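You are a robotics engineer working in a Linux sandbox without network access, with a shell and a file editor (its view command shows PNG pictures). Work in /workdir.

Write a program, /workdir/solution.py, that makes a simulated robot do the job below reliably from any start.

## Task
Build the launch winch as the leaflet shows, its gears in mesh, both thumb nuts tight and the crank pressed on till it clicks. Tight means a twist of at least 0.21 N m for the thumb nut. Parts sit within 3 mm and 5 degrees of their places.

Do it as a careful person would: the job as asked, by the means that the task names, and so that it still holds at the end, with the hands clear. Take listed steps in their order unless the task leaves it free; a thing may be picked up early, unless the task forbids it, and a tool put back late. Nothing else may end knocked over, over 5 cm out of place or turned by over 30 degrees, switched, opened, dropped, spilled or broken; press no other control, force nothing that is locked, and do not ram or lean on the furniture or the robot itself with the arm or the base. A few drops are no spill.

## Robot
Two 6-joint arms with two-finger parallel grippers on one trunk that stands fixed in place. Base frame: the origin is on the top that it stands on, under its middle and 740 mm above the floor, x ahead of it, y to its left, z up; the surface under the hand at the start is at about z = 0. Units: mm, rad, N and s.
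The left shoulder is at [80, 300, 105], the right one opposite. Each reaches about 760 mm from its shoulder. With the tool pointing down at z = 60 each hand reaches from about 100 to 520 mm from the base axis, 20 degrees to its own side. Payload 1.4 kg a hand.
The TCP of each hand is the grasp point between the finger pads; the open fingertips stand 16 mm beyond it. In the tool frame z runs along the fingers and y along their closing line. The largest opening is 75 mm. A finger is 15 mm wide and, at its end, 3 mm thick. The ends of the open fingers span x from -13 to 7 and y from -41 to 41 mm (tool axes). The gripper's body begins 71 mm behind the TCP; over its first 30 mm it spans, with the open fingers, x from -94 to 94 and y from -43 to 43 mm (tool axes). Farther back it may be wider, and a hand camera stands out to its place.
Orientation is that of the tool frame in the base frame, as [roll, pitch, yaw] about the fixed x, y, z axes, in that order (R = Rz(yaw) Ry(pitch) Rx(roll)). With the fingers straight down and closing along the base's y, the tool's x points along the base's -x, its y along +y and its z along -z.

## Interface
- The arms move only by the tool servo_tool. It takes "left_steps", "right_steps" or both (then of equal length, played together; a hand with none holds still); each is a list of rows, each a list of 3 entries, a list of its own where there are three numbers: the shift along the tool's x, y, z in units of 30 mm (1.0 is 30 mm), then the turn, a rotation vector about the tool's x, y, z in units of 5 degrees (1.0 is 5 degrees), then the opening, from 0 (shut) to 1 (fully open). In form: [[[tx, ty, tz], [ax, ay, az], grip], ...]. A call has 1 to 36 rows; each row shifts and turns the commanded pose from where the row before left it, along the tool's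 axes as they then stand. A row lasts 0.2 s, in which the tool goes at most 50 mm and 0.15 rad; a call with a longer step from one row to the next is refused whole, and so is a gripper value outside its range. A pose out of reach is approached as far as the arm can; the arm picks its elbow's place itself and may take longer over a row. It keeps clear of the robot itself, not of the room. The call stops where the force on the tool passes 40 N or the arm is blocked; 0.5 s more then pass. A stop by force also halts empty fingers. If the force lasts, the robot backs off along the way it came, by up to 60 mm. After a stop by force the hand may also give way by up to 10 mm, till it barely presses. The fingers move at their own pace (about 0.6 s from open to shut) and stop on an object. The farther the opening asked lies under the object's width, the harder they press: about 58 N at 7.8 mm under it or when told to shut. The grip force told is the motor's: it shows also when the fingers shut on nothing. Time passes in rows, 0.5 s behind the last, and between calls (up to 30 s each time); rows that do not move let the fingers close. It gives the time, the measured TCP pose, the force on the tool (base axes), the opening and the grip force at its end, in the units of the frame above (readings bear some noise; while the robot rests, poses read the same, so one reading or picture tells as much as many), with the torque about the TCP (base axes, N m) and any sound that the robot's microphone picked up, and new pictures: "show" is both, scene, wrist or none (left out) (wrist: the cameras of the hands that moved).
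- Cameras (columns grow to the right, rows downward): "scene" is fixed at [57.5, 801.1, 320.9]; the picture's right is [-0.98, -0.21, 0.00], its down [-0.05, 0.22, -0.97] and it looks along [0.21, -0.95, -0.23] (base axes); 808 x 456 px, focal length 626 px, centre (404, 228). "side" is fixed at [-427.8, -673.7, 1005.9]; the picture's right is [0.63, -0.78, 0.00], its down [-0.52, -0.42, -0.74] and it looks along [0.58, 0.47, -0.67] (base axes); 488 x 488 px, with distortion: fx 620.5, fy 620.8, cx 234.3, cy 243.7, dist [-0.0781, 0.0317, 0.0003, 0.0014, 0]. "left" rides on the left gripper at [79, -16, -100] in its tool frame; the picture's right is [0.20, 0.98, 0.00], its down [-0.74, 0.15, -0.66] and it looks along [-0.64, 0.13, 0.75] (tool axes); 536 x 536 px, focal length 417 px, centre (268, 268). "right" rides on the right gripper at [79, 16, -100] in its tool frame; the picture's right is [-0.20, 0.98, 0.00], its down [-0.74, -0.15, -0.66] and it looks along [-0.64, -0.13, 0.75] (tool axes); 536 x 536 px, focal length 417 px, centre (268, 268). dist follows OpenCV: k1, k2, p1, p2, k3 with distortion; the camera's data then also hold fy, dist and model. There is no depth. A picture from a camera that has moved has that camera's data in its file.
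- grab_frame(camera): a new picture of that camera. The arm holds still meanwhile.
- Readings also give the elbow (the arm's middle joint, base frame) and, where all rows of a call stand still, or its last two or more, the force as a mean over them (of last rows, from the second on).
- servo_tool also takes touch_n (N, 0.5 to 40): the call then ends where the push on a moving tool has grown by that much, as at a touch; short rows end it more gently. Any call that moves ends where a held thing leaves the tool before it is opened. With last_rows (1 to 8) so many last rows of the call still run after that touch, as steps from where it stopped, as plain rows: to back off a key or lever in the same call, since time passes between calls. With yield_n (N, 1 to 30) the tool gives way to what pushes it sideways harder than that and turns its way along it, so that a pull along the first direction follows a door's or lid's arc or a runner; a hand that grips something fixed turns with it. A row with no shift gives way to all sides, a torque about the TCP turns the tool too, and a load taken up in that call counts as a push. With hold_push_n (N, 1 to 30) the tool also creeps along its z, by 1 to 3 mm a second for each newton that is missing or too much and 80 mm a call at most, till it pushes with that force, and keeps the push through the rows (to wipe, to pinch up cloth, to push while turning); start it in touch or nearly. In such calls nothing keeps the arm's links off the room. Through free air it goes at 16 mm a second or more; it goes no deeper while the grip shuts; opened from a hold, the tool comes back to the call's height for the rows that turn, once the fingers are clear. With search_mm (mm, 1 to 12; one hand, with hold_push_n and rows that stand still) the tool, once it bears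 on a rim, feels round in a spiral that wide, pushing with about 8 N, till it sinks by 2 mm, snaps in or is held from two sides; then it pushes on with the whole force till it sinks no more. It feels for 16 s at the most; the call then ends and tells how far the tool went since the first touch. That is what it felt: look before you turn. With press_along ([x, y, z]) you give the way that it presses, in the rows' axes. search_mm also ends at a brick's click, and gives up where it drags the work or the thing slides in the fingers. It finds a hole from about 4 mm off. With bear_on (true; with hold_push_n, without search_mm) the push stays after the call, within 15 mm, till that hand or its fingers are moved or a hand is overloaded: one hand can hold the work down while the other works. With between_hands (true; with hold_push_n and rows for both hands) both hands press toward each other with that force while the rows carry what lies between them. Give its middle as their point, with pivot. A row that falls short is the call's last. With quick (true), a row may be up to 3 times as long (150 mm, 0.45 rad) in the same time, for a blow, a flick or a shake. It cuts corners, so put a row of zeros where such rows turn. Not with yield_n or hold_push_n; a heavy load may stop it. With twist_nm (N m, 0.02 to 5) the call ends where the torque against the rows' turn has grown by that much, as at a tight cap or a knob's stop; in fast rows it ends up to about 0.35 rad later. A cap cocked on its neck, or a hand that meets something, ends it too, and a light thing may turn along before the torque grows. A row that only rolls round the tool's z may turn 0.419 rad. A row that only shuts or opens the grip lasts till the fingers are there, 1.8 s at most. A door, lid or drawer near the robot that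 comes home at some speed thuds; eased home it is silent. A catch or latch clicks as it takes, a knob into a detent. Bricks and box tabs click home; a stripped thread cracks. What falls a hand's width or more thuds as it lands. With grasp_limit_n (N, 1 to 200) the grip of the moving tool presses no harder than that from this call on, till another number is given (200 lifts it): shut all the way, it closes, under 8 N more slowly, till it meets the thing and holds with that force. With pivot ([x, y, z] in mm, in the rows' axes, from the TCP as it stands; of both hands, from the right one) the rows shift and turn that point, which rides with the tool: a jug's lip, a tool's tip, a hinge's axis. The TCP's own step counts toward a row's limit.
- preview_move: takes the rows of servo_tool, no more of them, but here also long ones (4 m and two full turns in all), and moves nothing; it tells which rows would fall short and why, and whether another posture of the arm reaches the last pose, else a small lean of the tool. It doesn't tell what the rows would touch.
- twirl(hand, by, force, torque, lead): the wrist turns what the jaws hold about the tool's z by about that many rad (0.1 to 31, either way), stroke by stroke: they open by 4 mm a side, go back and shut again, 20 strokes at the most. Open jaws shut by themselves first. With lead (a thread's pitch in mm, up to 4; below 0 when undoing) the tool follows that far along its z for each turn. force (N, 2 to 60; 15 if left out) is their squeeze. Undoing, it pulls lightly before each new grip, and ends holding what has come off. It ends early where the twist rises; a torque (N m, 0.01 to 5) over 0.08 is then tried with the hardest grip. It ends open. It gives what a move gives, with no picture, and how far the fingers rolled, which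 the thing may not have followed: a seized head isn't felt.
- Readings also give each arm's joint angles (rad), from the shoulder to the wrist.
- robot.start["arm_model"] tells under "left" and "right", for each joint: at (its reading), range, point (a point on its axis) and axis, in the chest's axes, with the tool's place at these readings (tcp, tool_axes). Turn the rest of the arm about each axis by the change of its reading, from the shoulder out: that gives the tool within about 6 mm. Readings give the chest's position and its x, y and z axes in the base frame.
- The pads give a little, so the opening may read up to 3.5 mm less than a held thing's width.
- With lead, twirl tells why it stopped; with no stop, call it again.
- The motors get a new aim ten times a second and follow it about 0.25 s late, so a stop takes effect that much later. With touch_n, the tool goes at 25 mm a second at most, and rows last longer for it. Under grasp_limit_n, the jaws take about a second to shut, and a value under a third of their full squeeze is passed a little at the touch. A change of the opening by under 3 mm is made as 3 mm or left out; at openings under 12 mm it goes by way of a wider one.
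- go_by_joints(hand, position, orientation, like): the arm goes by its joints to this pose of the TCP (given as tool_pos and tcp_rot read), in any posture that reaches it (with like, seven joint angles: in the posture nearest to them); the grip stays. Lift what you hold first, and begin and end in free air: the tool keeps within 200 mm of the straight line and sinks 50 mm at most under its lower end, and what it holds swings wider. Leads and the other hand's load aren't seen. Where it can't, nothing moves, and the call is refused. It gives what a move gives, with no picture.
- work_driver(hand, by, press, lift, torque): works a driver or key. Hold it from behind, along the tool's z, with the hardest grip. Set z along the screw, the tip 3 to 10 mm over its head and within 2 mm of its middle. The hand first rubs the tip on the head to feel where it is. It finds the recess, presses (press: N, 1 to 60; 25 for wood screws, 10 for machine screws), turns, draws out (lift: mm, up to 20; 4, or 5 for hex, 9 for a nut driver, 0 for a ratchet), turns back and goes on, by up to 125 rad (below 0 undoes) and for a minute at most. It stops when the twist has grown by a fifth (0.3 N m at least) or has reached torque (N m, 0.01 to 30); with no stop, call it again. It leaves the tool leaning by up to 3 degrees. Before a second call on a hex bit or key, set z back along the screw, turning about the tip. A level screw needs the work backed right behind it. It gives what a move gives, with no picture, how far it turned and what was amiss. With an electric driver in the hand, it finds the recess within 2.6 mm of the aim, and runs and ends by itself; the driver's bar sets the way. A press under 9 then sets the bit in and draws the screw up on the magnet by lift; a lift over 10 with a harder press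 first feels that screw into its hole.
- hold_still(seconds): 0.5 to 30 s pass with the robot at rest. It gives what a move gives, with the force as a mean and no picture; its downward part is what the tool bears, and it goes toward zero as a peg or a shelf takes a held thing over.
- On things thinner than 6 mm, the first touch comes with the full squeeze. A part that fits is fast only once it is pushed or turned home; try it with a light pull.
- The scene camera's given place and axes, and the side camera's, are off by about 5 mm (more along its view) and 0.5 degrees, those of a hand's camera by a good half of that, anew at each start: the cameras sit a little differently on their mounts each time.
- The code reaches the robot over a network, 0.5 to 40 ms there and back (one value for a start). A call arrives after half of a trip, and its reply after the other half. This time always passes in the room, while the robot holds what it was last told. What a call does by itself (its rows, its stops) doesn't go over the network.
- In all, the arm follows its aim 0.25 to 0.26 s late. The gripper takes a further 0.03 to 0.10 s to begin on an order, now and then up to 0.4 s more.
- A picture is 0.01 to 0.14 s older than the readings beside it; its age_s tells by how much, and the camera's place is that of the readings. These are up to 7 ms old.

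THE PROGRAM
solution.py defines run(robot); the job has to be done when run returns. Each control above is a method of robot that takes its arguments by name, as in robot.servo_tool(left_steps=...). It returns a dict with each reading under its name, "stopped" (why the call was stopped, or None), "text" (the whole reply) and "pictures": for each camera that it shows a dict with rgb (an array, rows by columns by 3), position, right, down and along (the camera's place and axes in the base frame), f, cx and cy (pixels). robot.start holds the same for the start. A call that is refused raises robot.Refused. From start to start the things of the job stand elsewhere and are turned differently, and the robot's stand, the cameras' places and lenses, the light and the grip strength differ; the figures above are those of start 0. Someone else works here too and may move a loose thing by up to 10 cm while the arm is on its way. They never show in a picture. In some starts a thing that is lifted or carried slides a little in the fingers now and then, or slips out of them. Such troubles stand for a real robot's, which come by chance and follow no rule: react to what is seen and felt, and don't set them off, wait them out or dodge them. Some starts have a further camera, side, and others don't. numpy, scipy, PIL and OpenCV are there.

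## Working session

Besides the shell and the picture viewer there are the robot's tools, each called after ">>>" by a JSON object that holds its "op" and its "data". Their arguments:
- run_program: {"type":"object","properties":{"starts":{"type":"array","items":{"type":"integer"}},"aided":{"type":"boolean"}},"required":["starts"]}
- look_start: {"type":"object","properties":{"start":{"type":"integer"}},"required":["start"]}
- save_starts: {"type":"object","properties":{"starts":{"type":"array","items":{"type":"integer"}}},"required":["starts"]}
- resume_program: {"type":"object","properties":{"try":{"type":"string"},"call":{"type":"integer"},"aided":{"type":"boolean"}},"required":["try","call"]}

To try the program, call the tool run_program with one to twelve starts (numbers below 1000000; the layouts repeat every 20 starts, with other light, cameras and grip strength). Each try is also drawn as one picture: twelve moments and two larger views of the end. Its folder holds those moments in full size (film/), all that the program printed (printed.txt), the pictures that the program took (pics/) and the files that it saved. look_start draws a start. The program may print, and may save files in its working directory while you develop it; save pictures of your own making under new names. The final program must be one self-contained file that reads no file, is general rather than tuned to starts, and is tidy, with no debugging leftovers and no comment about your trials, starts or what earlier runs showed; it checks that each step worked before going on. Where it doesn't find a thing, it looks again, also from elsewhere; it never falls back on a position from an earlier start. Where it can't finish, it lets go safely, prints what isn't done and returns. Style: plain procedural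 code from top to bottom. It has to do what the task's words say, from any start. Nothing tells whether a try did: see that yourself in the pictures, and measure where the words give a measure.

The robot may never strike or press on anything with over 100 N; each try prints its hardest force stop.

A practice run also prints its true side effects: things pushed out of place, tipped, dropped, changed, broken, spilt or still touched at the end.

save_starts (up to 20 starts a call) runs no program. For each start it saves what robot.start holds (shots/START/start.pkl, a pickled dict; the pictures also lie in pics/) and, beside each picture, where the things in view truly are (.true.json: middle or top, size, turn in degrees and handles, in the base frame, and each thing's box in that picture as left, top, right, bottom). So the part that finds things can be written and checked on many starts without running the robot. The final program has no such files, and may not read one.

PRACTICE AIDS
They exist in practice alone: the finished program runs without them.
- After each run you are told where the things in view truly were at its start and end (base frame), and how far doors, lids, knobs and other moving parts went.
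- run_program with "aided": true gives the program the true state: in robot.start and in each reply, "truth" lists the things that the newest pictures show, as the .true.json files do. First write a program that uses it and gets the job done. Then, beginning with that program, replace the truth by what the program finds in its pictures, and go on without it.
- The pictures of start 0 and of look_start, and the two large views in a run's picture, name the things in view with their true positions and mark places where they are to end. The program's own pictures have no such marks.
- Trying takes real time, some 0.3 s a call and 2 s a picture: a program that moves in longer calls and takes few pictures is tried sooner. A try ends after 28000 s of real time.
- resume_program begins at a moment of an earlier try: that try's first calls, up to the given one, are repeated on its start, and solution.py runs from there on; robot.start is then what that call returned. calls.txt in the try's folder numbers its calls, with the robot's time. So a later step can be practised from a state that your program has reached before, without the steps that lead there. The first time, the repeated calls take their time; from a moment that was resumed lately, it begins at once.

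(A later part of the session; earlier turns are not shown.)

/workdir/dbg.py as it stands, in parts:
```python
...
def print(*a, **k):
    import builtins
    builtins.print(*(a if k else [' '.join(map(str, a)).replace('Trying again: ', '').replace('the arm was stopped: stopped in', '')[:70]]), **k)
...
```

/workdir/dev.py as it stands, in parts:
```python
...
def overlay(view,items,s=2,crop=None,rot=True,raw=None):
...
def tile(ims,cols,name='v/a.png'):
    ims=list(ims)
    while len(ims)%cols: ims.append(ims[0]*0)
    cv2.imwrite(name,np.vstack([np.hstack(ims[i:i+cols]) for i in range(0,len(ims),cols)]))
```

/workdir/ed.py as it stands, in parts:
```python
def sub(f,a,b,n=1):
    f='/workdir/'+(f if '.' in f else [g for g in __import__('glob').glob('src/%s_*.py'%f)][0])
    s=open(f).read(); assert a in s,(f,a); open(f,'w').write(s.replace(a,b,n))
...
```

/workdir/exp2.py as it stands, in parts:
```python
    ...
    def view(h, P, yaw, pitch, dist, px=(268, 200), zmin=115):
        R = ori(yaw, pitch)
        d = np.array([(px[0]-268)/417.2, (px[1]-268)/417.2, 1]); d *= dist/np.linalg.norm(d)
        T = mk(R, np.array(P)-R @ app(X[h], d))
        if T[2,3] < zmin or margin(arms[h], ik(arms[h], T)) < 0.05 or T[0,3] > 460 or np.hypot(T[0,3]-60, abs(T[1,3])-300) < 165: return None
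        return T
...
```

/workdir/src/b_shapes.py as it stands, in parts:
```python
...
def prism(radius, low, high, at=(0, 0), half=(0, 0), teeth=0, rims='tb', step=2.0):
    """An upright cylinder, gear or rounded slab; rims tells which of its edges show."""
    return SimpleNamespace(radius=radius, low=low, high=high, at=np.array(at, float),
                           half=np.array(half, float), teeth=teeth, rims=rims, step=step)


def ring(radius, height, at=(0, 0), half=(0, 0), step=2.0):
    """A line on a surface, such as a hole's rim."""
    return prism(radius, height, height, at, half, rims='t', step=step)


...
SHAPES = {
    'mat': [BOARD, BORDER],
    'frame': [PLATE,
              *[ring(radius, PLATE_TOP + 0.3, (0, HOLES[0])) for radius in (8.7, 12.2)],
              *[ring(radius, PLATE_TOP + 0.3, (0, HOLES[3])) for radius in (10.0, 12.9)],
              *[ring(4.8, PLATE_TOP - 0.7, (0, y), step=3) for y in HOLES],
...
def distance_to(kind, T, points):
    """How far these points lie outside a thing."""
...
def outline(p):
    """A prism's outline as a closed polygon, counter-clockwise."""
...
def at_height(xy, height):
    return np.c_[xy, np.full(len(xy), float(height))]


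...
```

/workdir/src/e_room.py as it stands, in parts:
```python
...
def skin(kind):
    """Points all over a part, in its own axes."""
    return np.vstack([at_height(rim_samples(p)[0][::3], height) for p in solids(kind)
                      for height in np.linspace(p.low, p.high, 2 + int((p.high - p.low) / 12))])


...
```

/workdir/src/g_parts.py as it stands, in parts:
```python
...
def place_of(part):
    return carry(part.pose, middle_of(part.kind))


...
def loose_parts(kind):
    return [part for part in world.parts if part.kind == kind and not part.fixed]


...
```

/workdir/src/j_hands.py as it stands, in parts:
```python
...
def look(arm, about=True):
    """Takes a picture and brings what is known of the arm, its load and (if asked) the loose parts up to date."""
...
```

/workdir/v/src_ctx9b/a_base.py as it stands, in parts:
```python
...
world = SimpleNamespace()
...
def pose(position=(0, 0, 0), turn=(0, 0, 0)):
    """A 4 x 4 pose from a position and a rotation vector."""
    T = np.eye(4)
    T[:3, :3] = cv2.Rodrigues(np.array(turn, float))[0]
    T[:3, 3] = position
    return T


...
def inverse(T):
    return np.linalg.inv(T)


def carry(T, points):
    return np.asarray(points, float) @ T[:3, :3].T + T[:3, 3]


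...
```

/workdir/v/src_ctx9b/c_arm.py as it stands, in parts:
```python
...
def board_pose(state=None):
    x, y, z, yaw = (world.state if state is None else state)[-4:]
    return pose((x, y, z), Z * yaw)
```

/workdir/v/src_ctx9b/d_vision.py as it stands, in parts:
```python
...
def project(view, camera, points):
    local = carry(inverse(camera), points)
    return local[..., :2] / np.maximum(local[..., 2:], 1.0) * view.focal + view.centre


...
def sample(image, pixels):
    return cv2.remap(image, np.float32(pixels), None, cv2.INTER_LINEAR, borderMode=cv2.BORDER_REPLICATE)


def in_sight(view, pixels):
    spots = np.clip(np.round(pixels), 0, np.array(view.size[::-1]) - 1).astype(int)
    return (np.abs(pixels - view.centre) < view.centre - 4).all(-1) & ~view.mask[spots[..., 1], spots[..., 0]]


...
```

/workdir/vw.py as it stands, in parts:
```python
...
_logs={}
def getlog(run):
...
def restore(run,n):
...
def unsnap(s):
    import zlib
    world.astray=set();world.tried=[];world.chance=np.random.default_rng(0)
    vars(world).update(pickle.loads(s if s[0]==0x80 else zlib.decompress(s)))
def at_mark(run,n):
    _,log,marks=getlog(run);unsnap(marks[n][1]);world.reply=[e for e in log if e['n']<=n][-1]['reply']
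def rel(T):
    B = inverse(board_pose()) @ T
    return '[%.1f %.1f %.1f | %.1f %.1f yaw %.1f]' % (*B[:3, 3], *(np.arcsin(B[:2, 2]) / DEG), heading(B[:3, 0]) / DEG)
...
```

```bash
cd /workdir; sed -n 186,248p src/g_parts.py; cat vw.py; cat bench.py; cat t47.py; ls runs 2>/dev/null | tail -60 || ls
```

```text
    if kind == 'bridge' and poses:
        return [poses[0] @ spin(Z, turn) @ pose(along * Y) for turn in (0, np.pi) for along in range(-100, 101, 5)]
    return poses


def in_own_axes(T, spread):
    """The covariance, in a pose's own axes, for shifts and turns of this spread along the base's."""
    R = np.kron(np.eye(2), T[:3, :3])
    return R.T @ np.diag(np.square(spread)) @ R


def teeth_of(kind):
    return [p.teeth for p in SHAPES[kind] if p.teeth]


def matched(view, kind, poses, others, reach):
    """These poses, each shifted to where its edges show best; the best first."""
    trials = []
    for T in poses:
        points, ways = visible_edges(view, view.camera, kind, T, others)
        if len(points) > 12:
            score, moved = best_shift(view, inverse(view.camera) @ T, points, ways, reach, max(1.0, reach / 6))
            trials.append((score, shifted(T, carry(view.camera @ moved, middle_of(kind)) - carry(T, middle_of(kind)))))
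    return [T for _, T in sorted(trials, key=lambda trial: -trial[0])]


def fit_part(view, kind, T, doubt, others, centre=None):
    """Fits a part's edges, trying each way that its teeth may stand. Gives its pose and the share of edges found."""
    def sights(at):
        return [(view, view.camera, *visible_edges(view, view.camera, kind, at, others))]

    teeth = teeth_of(kind)
    rounds = [np.arange(-2, 3) / 5 / teeth[0], np.arange(-3, 4) / 28][:len(teeth)] if teeth else [np.zeros(1)]
    centre, found = T if centre is None else centre, 0.0
    for turns, reach, reaches in zip(rounds, (2, 0), ((4, 3, 2, 2), (2, 2))):
        for start in matched(view, kind, [T @ spin(Z, 2 * np.pi * turn) for turn in turns], others, reach)[:1]:
            turn = spin(Z, offset(centre, start)[5] if teeth else 0)
            R = np.kron(np.eye(2), turn[:3, :3])
            centre, doubt = centre @ turn, R.T @ doubt @ R
            T, _, found = fit_edges(sights, start, doubt, reaches, centre)
    return T, found


def share_shown(view, kind, T, others):
    """How much of a part is in the picture and not hidden."""
    points = carry(T, skin(kind))
    shown = in_sight(view, project(view, view.camera, points))
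    for other, at in others:
        shown &= ~hidden_by(other, at, view.camera[:3, 3], points + 1.5 * Z, 0.5)
    return shown.mean()


def steady(kind, T, others):
    """Whether a part's weight lies over the points where it touches something."""
    points = carry(T, skin(kind))
    gaps = np.min([points[:, 2] - ground_at(points)] + [distance_to(other, at, points) for other, at in others], axis=0)
    feet = points[gaps < max(gaps.min(), 0) + 3.5, :2]
    return cv2.pointPolygonTest(hull(feet), tuple(points[:, :2].mean(0)), True) > -5


def oddness(view, kind, T, others, hidden):
    """What speaks against a fitted part: a wrong colour, little of it in sight, no support, something in its place."""
    lying = laid(view, kind, T, others)
# vw.py RUN call[,call...] [crop] : re-run look() offline on logged pictures and draw overlays into v/a.png
from dev import *
import sys
class Stub:
    def __init__(s,r): s.r=r
    def servo_tool(s,**k): return s.r
_logs={}
def getlog(run):
    import zlib
    if run not in _logs and os.path.exists(f'/workdir/runs/{run}/log.z'):
        f=open(f'/workdir/runs/{run}/log.z','rb');log=[];marks={}
        while f.peek(1):
            e=pickle.loads(zlib.decompress(pickle.load(f)))
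            if e.get('snap'): e['snap']=zlib.compress(e['snap'],1)
            if 'start' in e: start=e['start']
            elif 'mark' in e: marks[e['mark']]=(e['name'],e['snap'])
            else: log.append(e)
        _logs[run]=start,log,marks
    if run not in _logs: _logs.clear(); _logs[run]=pickle.load(open(f'/workdir/runs/{run}/log.pkl','rb'))
    return _logs[run]
def restore(run,n):
    e=next(e for e in getlog(run)[1] if e['n']>=n and e['snap'])
    unsnap(e['snap']);r=dict(e['reply']);hand=list(r['pictures'])[0]
    if 'rgb' not in r['pictures'][hand]:
        names=sorted(glob.glob(f'/workdir/runs/{run}/pics/*.png'),key=lambda f:int(os.path.basename(f).split('_')[0]))
        name=names[-sum(1 for x in getlog(run)[1] if x['snap'] and x['n']>=e['n'])];assert hand in name
        r['pictures']={hand:dict(r['pictures'][hand],rgb=cv2.imread(name)[:,:,::-1])}
    world.reply=r;world.robot=Stub(r)
    return world.arms[hand],e
def unsnap(s):
    import zlib
    world.astray=set();world.tried=[];world.chance=np.random.default_rng(0)
    vars(world).update(pickle.loads(s if s[0]==0x80 else zlib.decompress(s)))
def at_mark(run,n):
    _,log,marks=getlog(run);unsnap(marks[n][1]);world.reply=[e for e in log if e['n']<=n][-1]['reply']
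def rel(T):
    B = inverse(board_pose()) @ T
    return '[%.1f %.1f %.1f | %.1f %.1f yaw %.1f]' % (*B[:3, 3], *(np.arcsin(B[:2, 2]) / DEG), heading(B[:3, 0]) / DEG)
def show(run,n,crop=0,about=True,s=None,draw=True):
    arm,e=restore(run,n);v=look(arm,about and not arm.held)
    items=things_in(v) if draw else []
    if arm.held: print(e['n'],'held %.2f'%arm.held.found,rel(held_pose(arm)))
    else: print(e['n'],v.registered,[(p.kind,round(p.merit,2),rel(p.pose)) for p in world.parts if p.view==v.number])
    im=overlay(v,items,s or (2 if crop else 1),(tool_now(arm)[:3,3]+tool_now(arm)[:3,2]*(15 if arm.held else 40),crop) if crop else None)
    cv2.putText(im,str(e['n']),(5,20),0,.7,(255,255,255),2);return im
if __name__=='__main__':
    crop=int(sys.argv[3]) if len(sys.argv)>3 else 0
    ns=[int(n) for n in sys.argv[2].split(',')]
    tile([show(sys.argv[1],n,crop,draw=len(sys.argv)<5) for n in ns],min(len(ns),3))
# bench.py [half] : single-picture detection against truth
from vw import *
from vw import _logs
import sys
NAMES={'steel axle':'axle','pinion shaft':'pinion','short spacer':'short spacer','tall spacer':'tall spacer','drum gear':'drum','bridge plate':'bridge','thumb nut':'nut','winch crank':'crank'}
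def kind_of(t): return ('blue gear' if t['size'][2]>40 else 'green gear') if t['name']=='double gear' else NAMES.get(t['name'])
def truths(log,n):
    "latest truth of that picture, in my board frame"
    e=next(e for e in log if e['n']==n)
    fr=[t for x in log if x['n']<=n+40 for t in x['reply'].get('truth',[]) if t['name']=='winch frame'][-1]
    F=pose((*fr['centre'][:2],0),Z*(fr['yaw']+90)*DEG)
    return [(kind_of(t),carry(board_pose()@inverse(F),t['centre']),t) for t in e['reply']['truth'] if kind_of(t)]
def centre(p): return carry(p.pose,(9.2,0,19.5)) if p.kind=='crank' else place_of(p)
def one(run,n,verbose=False):
    arm,e=restore(run,n)
    if arm.held or not world.board_found or arm.grey is None: return []
    world.parts=[p for p in world.parts if p.fixed]
    t0=time.time();v=look(arm);dt=time.time()-t0
    out=[];used=set()
    for kind,c,t in truths(getlog(run)[1],e['n']):
        if any(p.fixed and np.linalg.norm(centre(p)-c)<9 for p in world.parts): continue
        near=[p for p in world.parts if not p.fixed and COLOUR.get(p.kind)==COLOUR.get(kind) and np.linalg.norm(centre(p)-c)<25]
        d=np.linalg.norm(c-v.camera[:3,3])
        if near:
            p=min(near,key=lambda p:np.linalg.norm(centre(p)-c));used.add(id(p))
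            tilt=np.arccos(np.clip(p.pose[2,2],-1,1))/DEG
            bad='KIND' if p.kind!=kind else 'TILT' if abs(tilt-t['tilt'])>8 else 'OFF' if np.linalg.norm(centre(p)-c)>(4 if v.registered else 9) else 'ok'
            out.append((run,e['n'],kind,bad,d,v.registered,p.merit,centre(p)-c,tilt,t['tilt']))
        else:
            q=new_part(kind,pose(c-middle_of(kind)))
            if plainly_shown(v,q) and (kind!='axle' or d<300): out.append((run,e['n'],kind,'MISS',d,v.registered,0,c*0,0,t['tilt']))
    for p in world.parts:
        if not p.fixed and id(p) not in used: out.append((run,e['n'],p.kind,'GHOST',p.distance,v.registered,p.merit,carry(inverse(board_pose()),centre(p)),0,0))
    out.append((run,e['n'],'time','t',dt,0,0,0,0,0))
    return out
def line(o): return '%s #%d %s %s d%.0f %s m%.2f %s tilt %.0f/%d'%(o[0][4:],o[1],o[2],o[3],o[4],'reg' if o[5] else 'NOREG',o[6],np.round(o[7],0),o[8],o[9])
def work(run):
    out=[];last=-99
    for e in getlog(run)[1]:
        if e['snap'] and (e['n']<45 or e['n']>last+9):
            r=one(run,e['n']);out+=r
            if r:last=e['n']
    _logs.clear()
    return out
def report(res,most=60):
    import collections
    print('time/pic %.2f'%np.mean([o[4] for o in res if o[2]=='time']),'pics',sum(o[2]=='time' for o in res))
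    res=[o for o in res if o[2]!='time']
    for kind in SHAPES:
        r=[o for o in res if o[2]==kind]
        if r: print(kind.ljust(13),'near',dict(collections.Counter(o[3] for o in r if o[4]<NEAR)),' far',dict(collections.Counter(o[3] for o in r if o[4]>=NEAR)))
    for o in [o for o in res if o[3]!="ok" and (o[4]<NEAR or o[3]=="GHOST" and o[2]!="bridge")][:most]: print(line(o))
if __name__=='__main__':
    from multiprocessing import Pool
    runs=sys.argv[1:] or ['015_start%d'%k for k in (2,3,4,5,8,10,13,14,17,19)]
    res=sum(Pool(2).map(work,runs,1),[]);pickle.dump(res,open('v/bench.pkl','wb'));report(res)
# t47.py RUN calls x,y,z(board) size : raw + overlay crops round a board point
from vw import *
run=sys.argv[1];pt=np.array(eval(sys.argv[3]),float);size=int(sys.argv[4]);a=[];b=[];s=float(sys.argv[5]) if len(sys.argv)>5 else 3
for n in eval(sys.argv[2]+','):
    arm,e=restore(run,n);v=look(arm,not arm.held);c=(carry(board_pose(),pt),size)
    a.append(overlay(v,[],s,c));b.append(overlay(v,[(p.kind,p.pose) for p in world.parts if p.view==v.number or p.fixed]+([(arm.held.kind,held_pose(arm))] if arm.held else []),s,c))
    print(e['n'],v.registered,[(p.kind,round(float(p.merit),2),rel(p.pose)) for p in world.parts if p.view==v.number and np.linalg.norm(place_of(p)-c[0])<90],[k for k,_ in v.puzzles])
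tile(a+b,len(a))
002_start0
003_start0
004_start0
004_start12
005_start0
007_start10
007_start11
007_start15
007_start16
007_start2
007_start6
008_start0
008_start1
008_start6
009_start0
009_start1
009_start12
010_start12
011_start12
012_start12
013_start12
014_start12
015_start10
015_start13
015_start14
015_start17
015_start19
015_start2
015_start3
015_start4
015_start5
015_start7
015_start8
015_start9
016_start4
017_start22
017_start33
017_start39
018_start21
018_start24
018_start26
018_start27
018_start30
018_start31
018_start35
018_start37
019_start41
019_start44
019_start46
019_start47
019_start50
019_start51
019_start56
019_start59
020_start0
020_start6
021_start61
021_start64
021_start66
021_start70
```

```bash
cd /workdir; cat src/d_vision.py; cat dbg.py
```

```text
# ---------------------------------------------------------------- pictures

def project(view, camera, points):
    local = carry(inverse(camera), points)
    return local[..., :2] / np.maximum(local[..., 2:], 1.0) * view.focal + view.centre


def on_level(view, pixels, height):
    """Where the rays through these pixels meet a level plane."""
    local = (np.asarray(pixels) - view.centre) / view.focal
    rays, eye = local @ view.camera[:3, :2].T + view.camera[:3, 2], view.camera[:3, 3]
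    return eye + rays * (height - eye[2]) / np.minimum(rays[..., 2:], -1e-3)


def fill(mask, pixels, value=1):
    cv2.fillPoly(mask, [np.round(np.clip(pixels, -4000, 4000) * 8).astype(np.int32)], value, shift=3)


def hull(pixels):
    return cv2.convexHull(np.float32(pixels))[:, 0]


def hand_mask(view, arm, opening):
    """Where the hand itself is in its camera's picture."""
    mask = np.zeros(view.size, np.uint8)
    mount = camera_mount(arm)
    for side in (1, -1):
        for names in FINGER_PIECES:
            fill(mask, hull(project(view, mount, finger_corners(names, side, opening))))
    body = [SLIDER + (x, y, z) for x in (0, 15) for y in (-60, 60) for z in (0, -28)]
    fill(mask, hull(project(view, mount, body)))
    return cv2.dilate(mask, np.ones((7, 7), np.uint8)) > 0


def finger_depths(arm, opening):
    """For each pixel of the hand's camera, how far off the fingers are."""
    lens, back = arm.lens, inverse(camera_mount(arm))
    rays = np.dstack([(np.dstack(np.indices(lens.size)[::-1]) - lens.centre) / lens.focal, np.ones(lens.size)])
    depths = np.full(lens.size, 1000.0)
    for side in (1, -1):
        for names in FINGER_PIECES:
            enter, leave = 0, 1000
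            for *normal, level in ConvexHull(carry(back, finger_corners(names, side, opening))).equations:
                rates = rays @ normal + 1e-12
                enter = np.maximum(enter, np.where(rates < 0, -level / rates, 0))
                leave = np.minimum(leave, np.where(rates > 0, -level / rates, 1000))
            depths = np.where(enter < leave, np.minimum(enter, depths), depths)
    return cv2.erode(np.float32(depths), np.ones((5, 5)))


def make_view(arm, picture):
    """A picture, readied for measuring, with the camera's pose as the arm's model has it."""
    rgb = np.float32(picture['rgb'])
    world.pictures += 1
    view = SimpleNamespace(arm=arm, number=world.pictures, size=rgb.shape[:2], focal=picture['f'], joints=joints_now(arm),
                           centre=np.array([picture['cx'], picture['cy']]) - 0.5,
                           opening=world.reply[arm.hand + '_grip_width'], rgb=cv2.GaussianBlur(rgb, (0, 0), 0.8),
                           tones=cv2.GaussianBlur(np.sqrt(rgb + 4), (0, 0), 0.6), puzzles=[])
    place_view(view)
    return view


def place_view(view):
    view.camera = true_tool(view.arm, view.joints) @ camera_mount(view.arm)
    view.mask = hand_mask(view, view.arm, view.opening)


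def sample(image, pixels):
    return cv2.remap(image, np.float32(pixels), None, cv2.INTER_LINEAR, borderMode=cv2.BORDER_REPLICATE)


def in_sight(view, pixels):
    spots = np.clip(np.round(pixels), 0, np.array(view.size[::-1]) - 1).astype(int)
    return (np.abs(pixels - view.centre) < view.centre - 4).all(-1) & ~view.mask[spots[..., 1], spots[..., 0]]


def before_hand(view, camera, points):
    """Which points of a held part are in the picture and not behind the fingers."""
    pixels, depth = project(view, camera, points), carry(inverse(camera), points)[..., 2]
    spots = np.clip(np.round(pixels), 0, np.array(view.size[::-1]) - 1).astype(int)
    fingers = view.arm.held.fingers[spots[..., 1], spots[..., 0]]
    inside = (np.abs(pixels - view.centre) < view.centre - 4).all(-1)
    return in_sight(view, pixels) | inside & (depth > 10) & (depth < np.where(fingers < 1000, fingers - 1, 150))


def pixels_and_normals(view, camera, points, ways):
    pixels = project(view, camera, points)
    along = unit(project(view, camera, points + 0.1 * ways) - pixels)
    return pixels, along[:, ::-1] * [-1, 1]


def nearest_edges(view, pixels, normals, reach):
    """For each pixel, how far along its normal the likeliest edge lies, and how strong it is."""
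    steps = np.arange(-reach - 1, reach + 1.01, 0.5)
    line = pixels[:, None] + steps[None, :, None] * normals[:, None]
    along = (normals[:, ::-1] * [1, -1])[:, None]
    profile = sum(sample(view.tones, line + k * along) for k in (-1, 0, 1)) / 3
    rise = profile[:, 2:] - profile[:, :-2]
    slope = np.linalg.norm(rise, axis=2) if rise.ndim == 3 else np.maximum(rise, 0)
    steps = steps[2:-2]
    peaks = (slope[:, 1:-1] >= slope[:, :-2]) & (slope[:, 1:-1] > slope[:, 2:])
    merit = slope[:, 1:-1] * peaks * np.exp(-0.8 * (steps / reach) ** 2)
    best, rows = merit.argmax(1), np.arange(len(pixels))
    before, top, after = (slope[rows, best + k] for k in range(3))
    fine = np.clip(0.25 * (before - after) / np.minimum(before - 2 * top + after, -1e-6), -0.3, 0.3)
    return steps[best] + fine, top * peaks.any(1)


def edge_score(view, pixels, normals, shifts):
    """How well edges show at these pixels, for each shift of them all."""
    spots = pixels[None] + shifts[:, None]
    step = np.linalg.norm(sample(view.tones, spots + normals) - sample(view.tones, spots - normals), axis=2)
    return np.average(np.minimum(step, 1.5), axis=1, weights=rarity(normals) + 1e-9)


def grid(reach, step):
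    steps = np.arange(-reach, reach + 1e-6, step)
    return np.stack(np.meshgrid(steps, steps), -1).reshape(-1, 2)


def best_shift(view, T, points, ways, reach, step):
    """Swings a pose round the camera to where its edges show best; gives the score and the pose, in camera axes."""
    pixels, normals = pixels_and_normals(view, inverse(T), points, ways)
    shifts = grid(reach, step)
    scores = edge_score(view, pixels, normals, shifts)
    before, after = (np.r_[(pixels.mean(0) + shift - view.centre) / view.focal, 1] for shift in (0, shifts[scores.argmax()]))
    return scores.max(), pose(turn=np.cross(unit(before), unit(after))) @ T


def rarity(normals):
    """Weights that let the few edges across a long thing count as much as the many along it."""
    return ((normals @ np.linalg.inv(normals.T @ normals + 3 * np.eye(2))) * normals).sum(1)


def fit_edges(sights, start, doubt, reaches, centre=None):
    """Moves a pose till the edges that ride on it lie on the pictures' edges.

    sights(T) lists (view, camera, points, directions), the last two in T's axes. doubt is the
    covariance of the pose round its centre. Gives the pose, its covariance and the share of edges found.
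    """
    centre = start if centre is None else centre
    T, belief, found = start, np.linalg.inv(doubt), 0.0
    information = belief
    for reach in reaches:
        seen = [sight for sight in sights(T) if len(sight[2])]
        if not seen:
            return T, doubt, 0.0
        slopes, gaps, strengths, sides = [], [], [], []
        for view, camera, points, ways in seen:
            pixels, normals = pixels_and_normals(view, inverse(T) @ camera, points, ways)
            gap, strength = nearest_edges(view, pixels, normals, reach)
            moved = [project(view, inverse(nudged(T, step)) @ camera, points) for step in np.eye(6) * 1e-4]
            slopes.append((((np.array(moved) - pixels) * normals).sum(2) / 1e-4).T)
            gaps.append(gap)
            strengths.append(strength)
            sides.append(normals)
        slopes, gaps, strengths = np.vstack(slopes), np.concatenate(gaps), np.concatenate(strengths)
        trust = np.clip((strengths - 0.15) / 0.7, 0, 1) / max(1.0, reach / 3) ** 2
        step, home = np.zeros(6), offset(T, centre)
        for scale in (reach, reach / 2, reach / 3, reach / 4):
            weights = trust / (1 + ((gaps - slopes @ step) / max(scale, 0.5)) ** 2) ** 2
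            information = belief + slopes.T @ (slopes * weights[:, None])
            step = np.linalg.solve(information, slopes.T @ (weights * gaps) + belief @ home)
        T = nudged(T, step)
        found = np.average((np.abs(gaps - slopes @ step) < 1.0) & (strengths > 0.25), weights=rarity(np.vstack(sides)))
    return T, np.linalg.inv(information), found


def things_in(view, but=None):
    """Kind and pose of all that is known to be about."""
    things = [('frame', board_pose())] if world.board_found else []
    things += [(part.kind, part.pose) for part in world.parts if part is not but]
    held = view.arm.held
    if held and held is not but:
        things.append((held.kind, view.camera @ inverse(camera_mount(view.arm)) @ held.pose))
    return things


def visible_edges(view, camera, kind, T, others):
    """Those edges of a thing that the camera should see, in the thing's axes."""
    eye = camera[:3, 3]
    points, ways = edges_of(kind, T, eye)
    held = view.arm.held and view.arm.held.kind == kind
    keep = before_hand(view, camera, carry(T, points)) if held else in_sight(view, project(view, camera, carry(T, points)))
    points, ways = points[keep], ways[keep]
    for other, at, margin in [(kind, T, -0.15)] + [(other, at, 0.7) for other, at in others]:
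        if len(points):
            keep = ~hidden_by(other, at, eye, carry(T, points), margin)
            points, ways = points[keep], ways[keep]
    return points, ways


def calibrate_mount(arm, views):
    """Finds how the camera sits on the hand, from the outline of the open fingers."""
    def gripper_edges(view):
        inward = -SIDE[arm.hand]
        lines = [(RAIL + inward * 9 * Y, RAIL + inward * 30 * Y, 10), (SLIDER - inward * 12 * Y, SLIDER - inward * 2 * Y, 6)]
        for side in (1, -1):
            for a, b, count in (('tip_back', 'knuckle', 14), ('knuckle', 'back', 14), ('tip_near', 'tip_far', 6),
                                ('tip_far', 'pad_far', 10), ('pad_far', 'flank_far', 14), ('tip_near', 'tip_back', 2)):
                lines.append((*finger_corners((a, b), side, view.opening), count))
        points = np.vstack([np.linspace(0.9 * a + 0.1 * b, 0.1 * a + 0.9 * b, count) for a, b, count in lines])
        ways = np.vstack([np.tile(unit(b - a), (count, 1)) for a, b, count in lines])
        keep = (np.abs(project(view, arm.mount, points) - view.centre) < view.centre - 20).all(1)
        return points[keep], ways[keep]

    def sights(T):
        return [(view, np.eye(4), *gripper_edges(view)) for view in views]

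    edges = [gripper_edges(view) for view in views]
    trials = []
    for step in [(x, y, z) for x, y in grid(7, 1) for z in (-8, -4, 0, 4, 8)]:
        mount = arm.mount @ pose(step)
        trials.append((sum(edge_score(view, *pixels_and_normals(view, mount, *edge), np.zeros((1, 2)))[0]
                           for view, edge in zip(views[:2], edges)), step))
    start, centre = inverse(arm.mount @ pose(max(trials)[1])), inverse(arm.mount)
    doubt = np.diag(np.r_[np.full(3, 3.0), np.full(3, 0.25 * DEG)] ** 2)
    T, _, found = fit_edges(sights, start, doubt, (8, 6, 4, 3, 2, 2), centre)
    arm.mount = inverse(T)
    return found


def board_in_camera(view, state, joints):
    arm = view.arm
    return inverse(true_tool(arm, joints, state[arm.states]) @ camera_mount(arm, state[arm.states])) @ board_pose(state)


def register(view, starts=None, play=1.0):
    """Measures the camera's pose against the board and corrects the arm's model with it (a Kalman step).

    play tells how many times more than usual the joints may be off the model.
    """
    place_view(view)
    expected = board_in_camera(view, world.state, view.joints)
    by_state = np.zeros((6, len(world.state)))
    for i in [*range(len(world.state))[view.arm.states], -4, -3, -2, -1]:
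        state = world.state.copy()
        state[i] += 1e-4
        by_state[:, i] = offset(expected, board_in_camera(view, state, view.joints)) / 1e-4
    by_joint = np.array([offset(expected, board_in_camera(view, world.state, view.joints + step))
                         for step in np.diag(play * JOINT_NOISE)]).T
    doubt = by_state @ world.doubt @ by_state.T + by_joint @ by_joint.T + np.diag([0.02] * 3 + [2e-7] * 3)
    board, things = board_pose(), things_in(view)[1:]
    warmth = SimpleNamespace(focal=view.focal, centre=view.centre,
                             tones=12 * np.log(view.tones[..., 0] / view.tones[..., 2]))

    def frame_sights(T):
        points, ways = visible_edges(view, board @ inverse(T), 'frame', board, things)
        if any(part.fixed and part.kind == 'bridge' for part in world.parts):
            others = [(kind, at) for kind, at in things if kind != 'bridge'] + [('frame', board)]
            more = visible_edges(view, board @ inverse(T), 'bridge', shifted(board, POST_TOP * Z), others)
            points, ways = np.vstack([points, more[0] + POST_TOP * Z]), np.vstack([ways, more[1]])
        return [(view, np.eye(4), points, ways)]

    def sights(T):
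        border = visible_edges(view, board @ inverse(T), 'mat', board, things + [('frame', board)])
        return frame_sights(T) + [(warmth, np.eye(4), *border)]

    if starts:
        starts = [fit_edges(frame_sights, T, doubt, (6, 5, 4, 3), expected)[0] for T in starts]
        reaches = (10, 6, 4, 3, 2, 2)
    else:
        (_, _, points, ways), (_, _, border, _) = sights(expected)
        every = np.vstack([points, border])
        if len(every) < 12:
            return 0.0
        spread = np.array([project(view, inverse(nudged(expected, step)), every) for step in np.linalg.cholesky(doubt).T])
        spread -= project(view, inverse(expected), every)
        reach = np.clip(3 * np.median(np.sqrt((spread ** 2).sum((0, 2)))), 4, 70)
        starts, reaches = [expected], (reach, max(3, reach / 2), 3, 2, 2)
        if reach > 7 and len(points) > 100:
            starts, reaches = [best_shift(view, expected, points, ways, reach, 2)[1]], (10, 8, 6, 5, 4, 3, 2, 2)
        elif reach > 20:
            return 0.0
    T, left, found = max((fit_edges(sights, T, doubt, reaches, expected) for T in starts), key=lambda fit: fit[2])
    change = offset(expected, T)
    if found < (0.5 if reaches[0] < 10 else 0.7) or change @ np.linalg.solve(doubt, change) > 60:
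        return 0.0
    gain = world.doubt @ by_state.T @ np.linalg.inv(doubt)
    world.state = world.state + gain @ change
    world.doubt = world.doubt - gain @ (doubt - left) @ gain.T
    view.camera = board_pose() @ inverse(T)
    for part in world.parts:
        part.pose = board_pose() @ inverse(board) @ part.pose
    return found
# ---- dev hook
import pickle, copy, time, traceback, os, zlib, resource
_log = open('log.z', 'wb')
def keep(e): pickle.dump(zlib.compress(pickle.dumps(e), 1), _log); _log.flush()
np.set_printoptions(suppress=True, linewidth=200, precision=2)
class Logger:
    def __init__(s, robot):
        s.robot = robot; s.start = robot.start; s.Refused = robot.Refused; s.n = 0; s.first = 0; keep(dict(start=robot.start))
    def __getattr__(s, name):
        f = getattr(s.robot, name)
        def g(**k):
            snap = snapshot() if k.get('show') == 'wrist' else None
            t = time.time(); r = f(**k); s.n += 1
            if 'heard' in r.get('text', ''): say('   HEARD', r['text'][r['text'].index('heard'):][:60].replace('\n', ' '))
            slim = dict(r, pictures={c: {a: b for a, b in p.items() if a != 'rgb'} for c, p in r.get('pictures', {}).items()})
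            keep(dict(n=s.n, m=s.n - s.first, name=name, args=k, reply=slim, snap=snap, real=time.time() - t))
            return r
        return g
_trace = open('trace.txt', 'w')
def say(*a): print('#%d' % world.robot.n, *a, file=_trace, flush=True)
def snapshot(): return pickle.dumps({k: v for k, v in vars(world).items() if k not in ('robot', 'reply')})
def mark(name):
    keep(dict(mark=world.robot.n, name=name, snap=snapshot())); say('MARK', name, 'clock %.0f' % world.reply['clock'])
def rel(T):
    B = inverse(board_pose()) @ T
    return '[%.1f %.1f %.1f | %.1f %.1f yaw %.1f]' % (*B[:3, 3], *(np.arcsin(B[:2, 2]) / DEG), heading(B[:3, 0]) / DEG)
def forces(arm):
    r = world.reply; return 'F%s w%.1f' % (np.round(r[arm.hand + '_contact_force'], 1), r[arm.hand + '_grip_width'])
def traced(name, after):
    f = globals()[name]
    def g(*a, **k):
        t = time.time()
        try: r = f(*a, **k)
        except Trouble as e: say('  !', name, e); raise
        except (ValueError, cv2.error): say('  ! BUG', traceback.format_exc()); raise
        after(r, time.time() - t, *a, **k); return r
    globals()[name] = g
def _look(v, t, arm, *a, **k):
    h = arm.held
    say('look', arm.hand[0], 'pic', v.number, 'reg' if v.registered else 'NOREG', 'slip', offset(true_tool(arm, v.joints), tool_now(arm))[:3],
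        *(('held %.2f' % h.found, rel(held_pose(arm)), 'inhand', offset(h.taken, h.pose) / np.r_[1, 1, 1, DEG, DEG, DEG]) if h else ('tool', rel(tool_now(arm)))), '%.1fs' % t)
def _glide(r, t, arm, tool, *a, **k):
    say('  glide err', (tool_now(arm)[:3, 3] - tool[:3, 3]), '%.1fdeg' % (np.linalg.norm(offset(tool, tool_now(arm))[3:]) / DEG), rel(held_pose(arm)) if arm.held else '', forces(arm))
def _feel(r, t, arm, tool, pace, push):
    say('  feel', pace, push, 'TOUCH(%s)' % world.reply['stopped'][:60] if r else '', 'err', (tool_now(arm)[:3, 3] - tool[:3, 3]), '%.1fdeg' % (np.linalg.norm(offset(tool, tool_now(arm))[3:]) / DEG), rel(held_pose(arm)) if arm.held else '', forces(arm))
traced('look', _look); traced('glide', _glide); traced('feel', _feel)
for _n in ('wiggle',): traced(_n, lambda r, t, arm, *a, _n=_n: say(' ', _n, world.reply['stopped'], rel(held_pose(arm)), forces(arm)))
for _n in ('pick_up', 'bring', 'engage', 'slide_home', 'put_down'): traced(_n, lambda r, t, *a, _n=_n: mark(_n))
traced('best_relay', lambda r, t, *a: say('relay', r and (r.arm.hand, '%.1f' % r.cost, rel(goal_pose(r.goal))), '%.1fs' % t))
traced('follow', lambda r, t, arm, tool: say('follow', arm.hand[0], rel(tool), 'miss %.1f' % miss(arm, tool), forces(arm)))
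traced('plan_carry', lambda p, t, part, *a, **k: say('plan', part.kind, rel(part.pose), p and '%s cost %.1f lean %.0f' % (p.arm.hand, p.cost, np.arctan2(-p.tool[2, 0], -p.tool[2, 2]) / DEG), '%.1fs' % t) if 'but' not in k else None)
traced('set_opening', lambda r, t, arm, o: say('  opening', o, forces(arm)))
def print(*a, **k):
    import builtins
    builtins.print(*(a if k else [' '.join(map(str, a)).replace('Trying again: ', '').replace('the arm was stopped: stopped in', '')[:70]]), **k)
def run(robot):
    L = Logger(robot); t0 = time.time(); world.robot = L
    try:
        if 'RESUME' in globals():
            f = open('/workdir/runs/%s/log.z' % RESUME[0], 'rb')
            while f.peek(1):
                e = pickle.loads(zlib.decompress(pickle.load(f)))
                if e.get('mark') == RESUME[1]: snap = e['snap']
            vars(world).update(pickle.loads(snap)); world.reply = robot.start; L.n = L.first = RESUME[1]
        else: begin(L)
        job()
    except Exception: say(traceback.format_exc()); print(traceback.format_exc()[-300:])
    print('real %.0f cpu %.0f MB %.0f calls %d clock %.0f' % (time.time() - t0, time.process_time(), resource.getrusage(0).ru_maxrss / 1024, L.n, world.reply['clock']))
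```

```bash
cd /workdir; sed -n 245,280p src/g_parts.py; export OMP_NUM_THREADS=1; python3 t47.py 021_start70 490,512,536 "$(python3 - <<'P'
from vw import *
at_mark('021_start70',512);p=loose_parts('nut')[0]
print(','.join('%.0f'%v for v in carry(inverse(board_pose()),place_of(p))))
P
)" 45 4
```

```text
def oddness(view, kind, T, others, hidden):
    """What speaks against a fitted part: a wrong colour, little of it in sight, no support, something in its place."""
    lying = laid(view, kind, T, others)
    core = 0.7 * carry(T, skin(kind)) + 0.3 * carry(T, middle_of(kind))
    built = [('frame', board_pose())] + [(part.kind, part.pose) for part in world.parts if part.fixed]
    return (0.8 * max(0.65 - colour_match(view, kind, T, hidden), 0)
            + 0.7 * max((0.3 if kind == 'bridge' else 0.6) - share_shown(view, kind, T, others), 0)
            + 0.02 * min(abs(T[2, 3] - lying[2, 3]), 6) + 0.04 * (T[2, 2] < np.cos(4 * DEG)) + 0.12 * (not steady(kind, lying, others))
            + 0.3 * any(distance_to(other, at, core).min() < -3 for other, at in built))


def fit_lying(view, kind, poses, others, hidden, reach):
    """The best of these guesses for a part on the ground, fitted: its merit, kind and pose."""
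    fits, (height, lean) = [(0.0, kind, None)], (1.5, 0.3 * DEG) if view.registered else (3.5, 1.0 * DEG)
    for T in matched(view, kind, poses, others, reach)[:3]:
        for rank, tilt in enumerate((lean,) if is_level(T) else (2 * DEG, 8 * DEG, 8 * DEG)):
            lying = laid(view, kind, aligned(T, np.sign(T[2, 2]) * Z) if is_level(T) else T, others)
            T, found = fit_part(view, kind, lying, in_own_axes(lying, (4, 4, height, tilt, tilt, 8 * DEG)), others)
            if found > 0.4:
                fits.append((found + FAINT.get(kind, 0) - oddness(view, kind, T, others, hidden) - 0.015 * rank, kind, T))
    return max(fits, key=lambda fit: fit[0])


def fit_blob(view, kinds, blob, others, hidden):
    """The part that best explains a blob of colour: its merit, kind and pose."""
    pixel = np.argwhere(blob).mean(0)[::-1]
    distance = np.linalg.norm(on_level(view, pixel, 20) - view.camera[:3, 3])
    known = [part for part in world.parts + [new_part('bridge', board_pose() @ pose(BRIDGE_REST))]
             if not part.fixed and (silhouette(view, part.kind, part.pose) & blob).any()]
    cut = (grown(blob, 2) & view.mask).any() or blob[[0, -1]].any() or blob[:, [0, -1]].any()
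    thorough = not cut or distance < NEAR or kinds[0] == 'bridge'
    fits = []
    for lot in (None, 0, 1, 2)[:2 + thorough + (distance < NEAR and not world.astray.isdisjoint(kinds))]:
        for kind in kinds:
            poses = ([part.pose for part in known if part.kind == kind] if lot is None
490 True [('nut', 0.9, '[149.2 -121.6 7.7 | 0.0 -0.0 yaw -0.7]')] [['short spacer', 'tall spacer']]
512 True [('nut', 0.75, '[126.4 -121.1 7.5 | 3.9 -0.1 yaw -31.9]')] [['short spacer', 'tall spacer']]
536 True [('nut', 0.8, '[119.9 -128.9 4.5 | 0.1 0.0 yaw -1.3]')] [['short spacer', 'tall spacer'], ['short spacer', 'tall spacer']]
```

View /workdir/v/a.png

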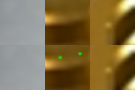

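```bash
cd /workdir; export OMP_NUM_THREADS=1; cat dev.py | head -60; cat > t53.py <<'P'
# t53.py RUN calls kind : raw + overlay crops round the found part
from vw import *
run=sys.argv[1];a=[];b=[]
for n in eval(sys.argv[2]+','):
    arm,e=restore(run,n);v=look(arm,not arm.held)
    ps=[p for p in loose_parts(sys.argv[3]) if p.view==v.number]
    if not ps: print(n,'none');continue
    p=min(ps,key=lambda p:p.distance);c=(place_of(p),330)
    a.append(overlay(v,[],3,c));b.append(overlay(v,[(p.kind,p.pose)],3,c));print(n,round(p.merit,2),rel(p.pose),round(p.distance))
tile(a+b,len(a))
P
python3 t53.py 021_start70 490,493,512,536 nut
```

```text
import glob,pickle,os,json,time
for _f in sorted(glob.glob('/workdir/src/[a-y]*.py')): exec(compile(open(_f).read(),_f,'exec'))
np.set_printoptions(suppress=True,linewidth=200,precision=2)
def init(start,board=None):
    world.reply=start;world.parts=[];world.pictures=0;world.board_found=board is not None
    world.state=np.zeros(2*ARM_STATES+4);world.doubt=np.diag(np.r_[ARM_DOUBT,ARM_DOUBT,30,30,.5,5*DEG]**2)
    if board is not None: world.state[-4:-2]=board
    world.arms={h:make_arm(start,h) for h in HANDS}
def overlay(view,items,s=2,crop=None,rot=True,raw=None):
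    im=cv2.resize(np.uint8(np.clip(view.tones**2-4,0,255))[:,:,::-1],None,fx=s,fy=s,interpolation=cv2.INTER_CUBIC)
    for kind,T in items:
        P,W=visible_edges(view,view.camera,kind,T,[o for o in items if o[1] is not T])
        for x,y in (project(view,view.camera,carry(T,P))+.5)*s-.5:
            cv2.circle(im,(int(x*8),int(y*8)),7,(255,0,255) if 'green' in kind else (0,255,0),-1,cv2.LINE_AA,3)
    if crop is not None:
        c=(project(view,view.camera,np.array(crop[0],float))+.5)*s;im=cv2.getRectSubPix(im,(crop[1],crop[1]),tuple(c))
    return np.ascontiguousarray(im[::-1,::-1]) if rot else im
def tile(ims,cols,name='v/a.png'):
    ims=list(ims)
    while len(ims)%cols: ims.append(ims[0]*0)
    cv2.imwrite(name,np.vstack([np.hstack(ims[i:i+cols]) for i in range(0,len(ims),cols)]))
490 0.9 [149.2 -121.6 7.7 | 0.0 -0.0 yaw -0.7] 296
493 0.71 [150.8 -125.0 23.2 | -0.9 1.6 yaw -21.6] 171
512 0.75 [126.4 -121.1 7.5 | 3.9 -0.1 yaw -31.9] 183
536 0.8 [119.9 -128.9 4.5 | 0.1 0.0 yaw -1.3] 164
```

View /workdir/v/a.png

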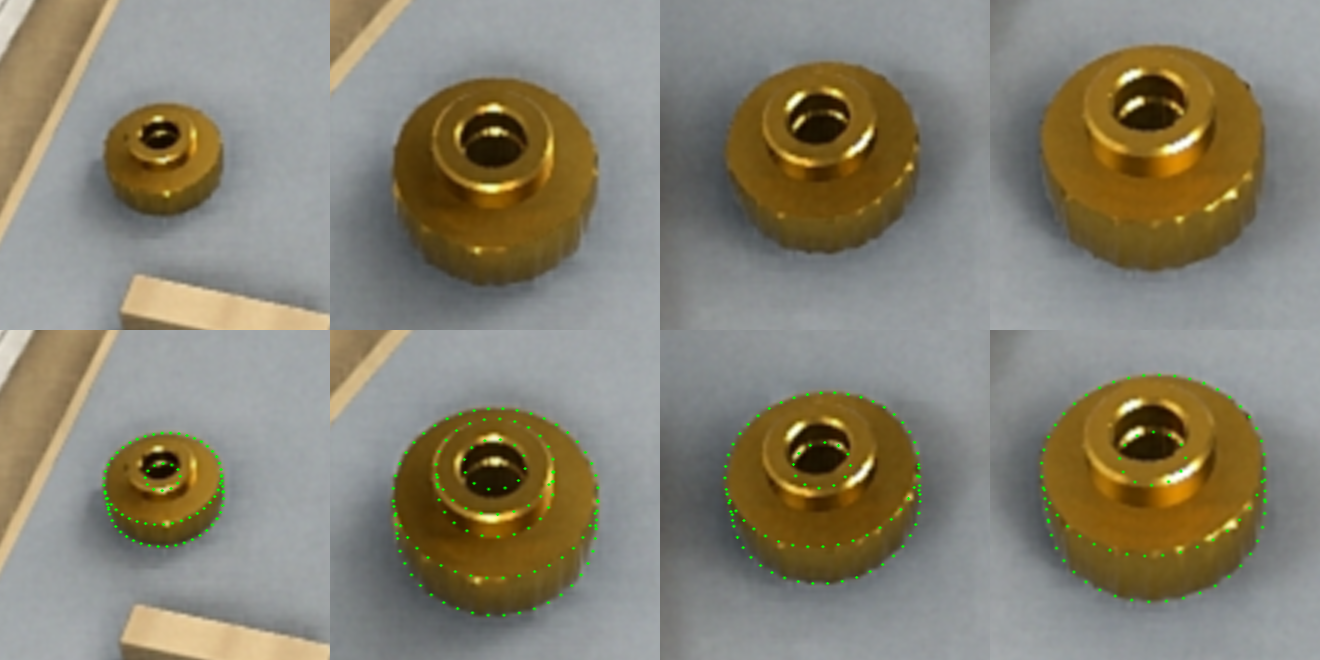

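```bash
cd /workdir; export OMP_NUM_THREADS=1; cat > t54.py <<'P'
from vw import *
import vw
def mottling(view,T):
    pts=np.array([carry(T,at_height(outline(ring(r,0)),13.6)) for r in np.arange(6,11.1,1)])
    px=project(view,view.camera,pts);ok=in_sight(view,px)
    tones=np.log(sample(view.rgb,px).sum(2)+24)
    st=np.abs(np.diff(tones,axis=0)).max(0)[ok.all(0)]
    return (np.mean(st),np.median(st),np.std(tones[ok])) if len(st)>10 else (np.nan,)*3
for run in ['015_start%d'%k for k in (2,3,4,5,8,10,13,14,17,19)]+['021_start70','021_start66','019_start41','019_start44']:
    out=[];_,log,marks=getlog(run)
    for e in log:
        if not e['snap']: continue
        if not any(t['name']=='thumb nut' for t in e['reply'].get('truth',[])): continue
        unsnap(e['snap'])
        hand=list(e['reply']['pictures'])[0];arm=world.arms[hand]
        if arm.held or not world.board_found or arm.grey is None: continue
        cam=np.array(e['reply']['pictures'][hand]['position'])
        ts=[t for t in e['reply']['truth'] if t['name']=='thumb nut' and np.linalg.norm(np.array(t['centre'])-cam)<(310 if e['n']<60 else 215) and t['centre'][2]<40]
        if not ts or len(out)>7: continue
        arm,e=restore(run,e['n']);v=look(arm)
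        for p in loose_parts('nut'):
            if p.view==v.number and p.distance<320 and p.pose[2,2]>0.9:
                t=min(ts,key=lambda t:np.linalg.norm(np.array(t['centre'])-place_of(p)))
                if np.linalg.norm(np.array(t['centre'])-place_of(p))<30: out.append('d%.0f t%d %.2f/%.2f/%.2f'%(p.distance,t['tilt'],*mottling(v,p.pose)))
    print(run,' | '.join(out),flush=True);vw._logs.clear()
for n in (490,512,536):
    arm,e=restore('021_start70',n);v=look(arm)
    for p in loose_parts('nut'):
        if p.view==v.number: print(n,mottling(v,p.pose))
P
timeout 550 python3 t54.py
```

```text
015_start2 d306 t0 0.05/0.02/0.04 | d183 t0 0.08/0.07/0.23 | d206 t0 0.06/0.03/0.06 | d171 t0 0.09/0.05/0.18 | d172 t0 0.04/0.03/0.05
015_start3 d236 t0 0.05/0.02/0.04 | d236 t0 0.06/0.02/0.04 | d167 t0 0.08/0.07/0.23
015_start4 
015_start5 d306 t0 0.08/0.03/0.10 | d306 t0 0.07/0.04/0.10 | d181 t0 0.09/0.08/0.20 | d175 t0 0.07/0.04/0.22
015_start8 d268 t0 0.09/0.06/0.28 | d261 t0 0.07/0.04/0.28 | d260 t0 0.08/0.04/0.30 | d195 t14 0.08/0.06/0.24 | d190 t14 0.08/0.05/0.14 | d192 t0 0.08/0.08/0.19 | d169 t0 0.12/0.07/0.24
015_start10 d288 t0 0.05/0.02/0.04 | d300 t14 0.06/0.05/0.15
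015_start13 d300 t0 0.07/0.04/0.06 | d300 t0 0.08/0.04/0.09 | d302 t0 0.11/0.07/0.27 | d300 t0 0.15/0.16/0.24 | d275 t0 0.05/0.04/0.05 | d202 t0 0.06/0.05/0.20 | d171 t0 0.08/0.05/0.21
015_start14 d205 t0 0.05/0.03/0.05 | d143 t0 0.11/0.10/0.21 | d165 t0 0.06/0.05/0.13 | d162 t0 0.07/0.05/0.08
015_start17 d257 t0 0.07/0.05/0.15 | d257 t0 0.05/0.04/0.08 | d254 t0 0.05/0.04/0.13 | d252 t0 0.05/0.04/0.08 | d239 t0 0.05/0.04/0.07
015_start19 d231 t0 0.06/0.05/0.10 | d231 t0 0.07/0.03/0.16 | d231 t0 0.08/0.05/0.11 | d240 t0 0.08/0.06/0.11 | d195 t0 0.05/0.04/0.07 | d159 t0 0.08/0.06/0.15
021_start70 d258 t0 0.04/0.03/0.04 | d286 t0 0.05/0.03/0.03 | d177 t0 0.05/0.04/0.06 | d168 t13 0.08/0.07/0.21 | d183 t180 0.55/0.37/0.31 | d164 t180 0.44/0.28/0.30
021_start66 d189 t0 0.04/0.03/0.05 | d197 t0 0.07/0.08/0.20 | d193 t0 0.05/0.05/0.15 | d196 t0 0.04/0.03/0.09 | d219 t0 0.06/0.03/0.05 | d200 t0 0.04/0.03/0.05 | d216 t0 0.07/0.04/0.18 | d200 t0 0.04/0.02/0.10
019_start41 d247 t0 0.10/0.07/0.16 | d283 t0 0.13/0.07/0.21 | d236 t0 0.10/0.04/0.23 | d236 t0 0.14/0.08/0.15 | d236 t0 0.13/0.05/0.16 | d236 t0 0.10/0.08/0.26 | d190 t0 0.05/0.03/0.06 | d212 t0 0.04/0.02/0.05
019_start44 d269 t0 0.10/0.04/0.10 | d261 t0 0.09/0.05/0.07 | d261 t0 0.10/0.03/0.24 | d261 t0 0.10/0.03/0.13 | d246 t0 0.11/0.06/0.21
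490 (np.float32(0.36524972), np.float32(0.29237366), np.float32(0.31650966))
512 (np.float32(0.54954183), np.float32(0.37248015), np.float32(0.3142381))
536 (np.float32(0.43766132), np.float32(0.27827692), np.float32(0.29501095))
```

```bash
cd /workdir; export OMP_NUM_THREADS=1; cat ed.py; cat > e4.py <<'P'
from ed import *
sub('g','''def oddness(view, kind, T, others, hidden):
    """What speaks against a fitted part: a wrong colour, little of it in sight, no support, something in its place."""''',
'''def mottling(view, T, hidden):
    """How sharply the tone changes across a nut's top: that is plain, unless the nut lies collar up."""
    pixels = project(view, view.camera, [carry(T, at_height(outline(ring(radius, 0)), 13.6)) for radius in range(6, 12)])
    shown = (in_sight(view, pixels) & (sample(np.float32(hidden), pixels) < 0.5)).all(0)
    steps = np.abs(np.diff(np.log(sample(view.rgb, pixels).sum(2) + 24), axis=0)).max(0)
    return steps[shown].sum() / max(shown.sum(), 20)


def oddness(view, kind, T, others, hidden):
    """What speaks against a fitted part: a wrong colour or face, little of it in sight, no support, something in its place."""''')
sub('g','''            + 0.3 * any(distance_to(other, at, core).min() < -3 for other, at in built))''',
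'''            + 0.3 * any(distance_to(other, at, core).min() < -3 for other, at in built)
            + (np.clip(2 * mottling(view, T, hidden) - 0.38, 0, 0.35) if kind == 'nut' and T[2, 2] > 0.8 else 0))''')
P
python3 e4.py; cat > t55.py <<'P'
from vw import *
base=[prism(13.5, 5.2, 13.6), ring(4, 13.7)]
for name,extra in dict(tb=[prism(7.6,.3,5.1),ring(4,.1)],b=[prism(7.6,.3,5.1,rims='b'),ring(4,.1)],c=[prism(7.4,.9,5.1),ring(4.2,.3)],d=[prism(7.4,.9,5.1),ring(4.2,.3),ring(6.3,0)],e=[prism(7.5,1.1,5.1),ring(4,1.0)]).items():
    SHAPES['nut']=base+extra;skin.cache_clear();out=[]
    for n in (490,493,512,515,533,536):
        arm,e=restore('021_start70',n);world.parts=[p for p in world.parts if p.fixed];v=look(arm)
        out+=['%.2f %s'%(p.merit,np.round(np.r_[carry(inverse(board_pose()),p.pose[:3,3]),p.pose[2,2]],1)) for p in loose_parts('nut') if p.view==v.number]
    print(name,*out)
P
python3 t55.py
```

```text
def sub(f,a,b,n=1):
    f='/workdir/'+(f if '.' in f else [g for g in __import__('glob').glob('src/%s_*.py'%f)][0])
    s=open(f).read(); assert a in s,(f,a); open(f,'w').write(s.replace(a,b,n))
def redef(f,name,new):
    "replace a top-level function"
    import re,glob
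    f='/workdir/'+(f if '.' in f else glob.glob('src/%s_*.py'%f)[0]);s=open(f).read()
    m=re.search(r'^def %s\(.*?(?=\n\n\n|\n*\Z)'%name,s,re.S|re.M);assert m,(f,name)
    s=s[:m.start()]+new.strip('\n')+s[m.end():] if new else s[:m.start()]+s[m.end():].lstrip('\n')
    open(f,'w').write(s.rstrip('\n')+'\n')
tb 0.71 [ 150.8 -125.    23.2   -1. ] 0.78 [ 129.6 -120.9   23.    -1. ] 0.75 [ 130.7 -121.4   21.3   -1. ] 0.85 [ 121. -130.   22.   -1.] 0.76 [ 120.7 -128.5   22.2   -1. ]
b 0.73 [ 151.1 -125.4   21.4   -1. ] 0.75 [ 128.9 -120.8   24.1   -1. ] 0.78 [ 130.7 -121.4   21.2   -1. ] 0.85 [ 121.  -130.    21.9   -1. ] 0.76 [ 120.7 -128.6   22.2   -1. ]
c 0.79 [ 151.  -125.2   22.1   -1. ] 0.72 [ 129.5 -121.2   22.6   -1. ] 0.79 [ 130.5 -121.4   21.4   -1. ] 0.81 [ 121.  -129.9   22.    -1. ] 0.82 [ 120.7 -128.5   22.2   -1. ]
d 0.67 [ 151.  -125.1   22.2   -1. ] 0.72 [ 129.  -120.5   23.5   -1. ] 0.72 [ 130.3 -121.3   21.6   -1. ] 0.71 [ 121.  -129.9   22.    -1. ] 0.74 [ 120.7 -128.5   22.2   -1. ]
e 0.76 [ 151.1 -125.3   22.1   -1. ] 0.72 [ 129.6 -121.2   22.5   -1. ] 0.77 [ 130.5 -121.4   21.5   -1. ] 0.79 [ 120.5 -130.2   22.7   -1. ] 0.76 [ 120.7 -128.5   22.3   -1. ]
```

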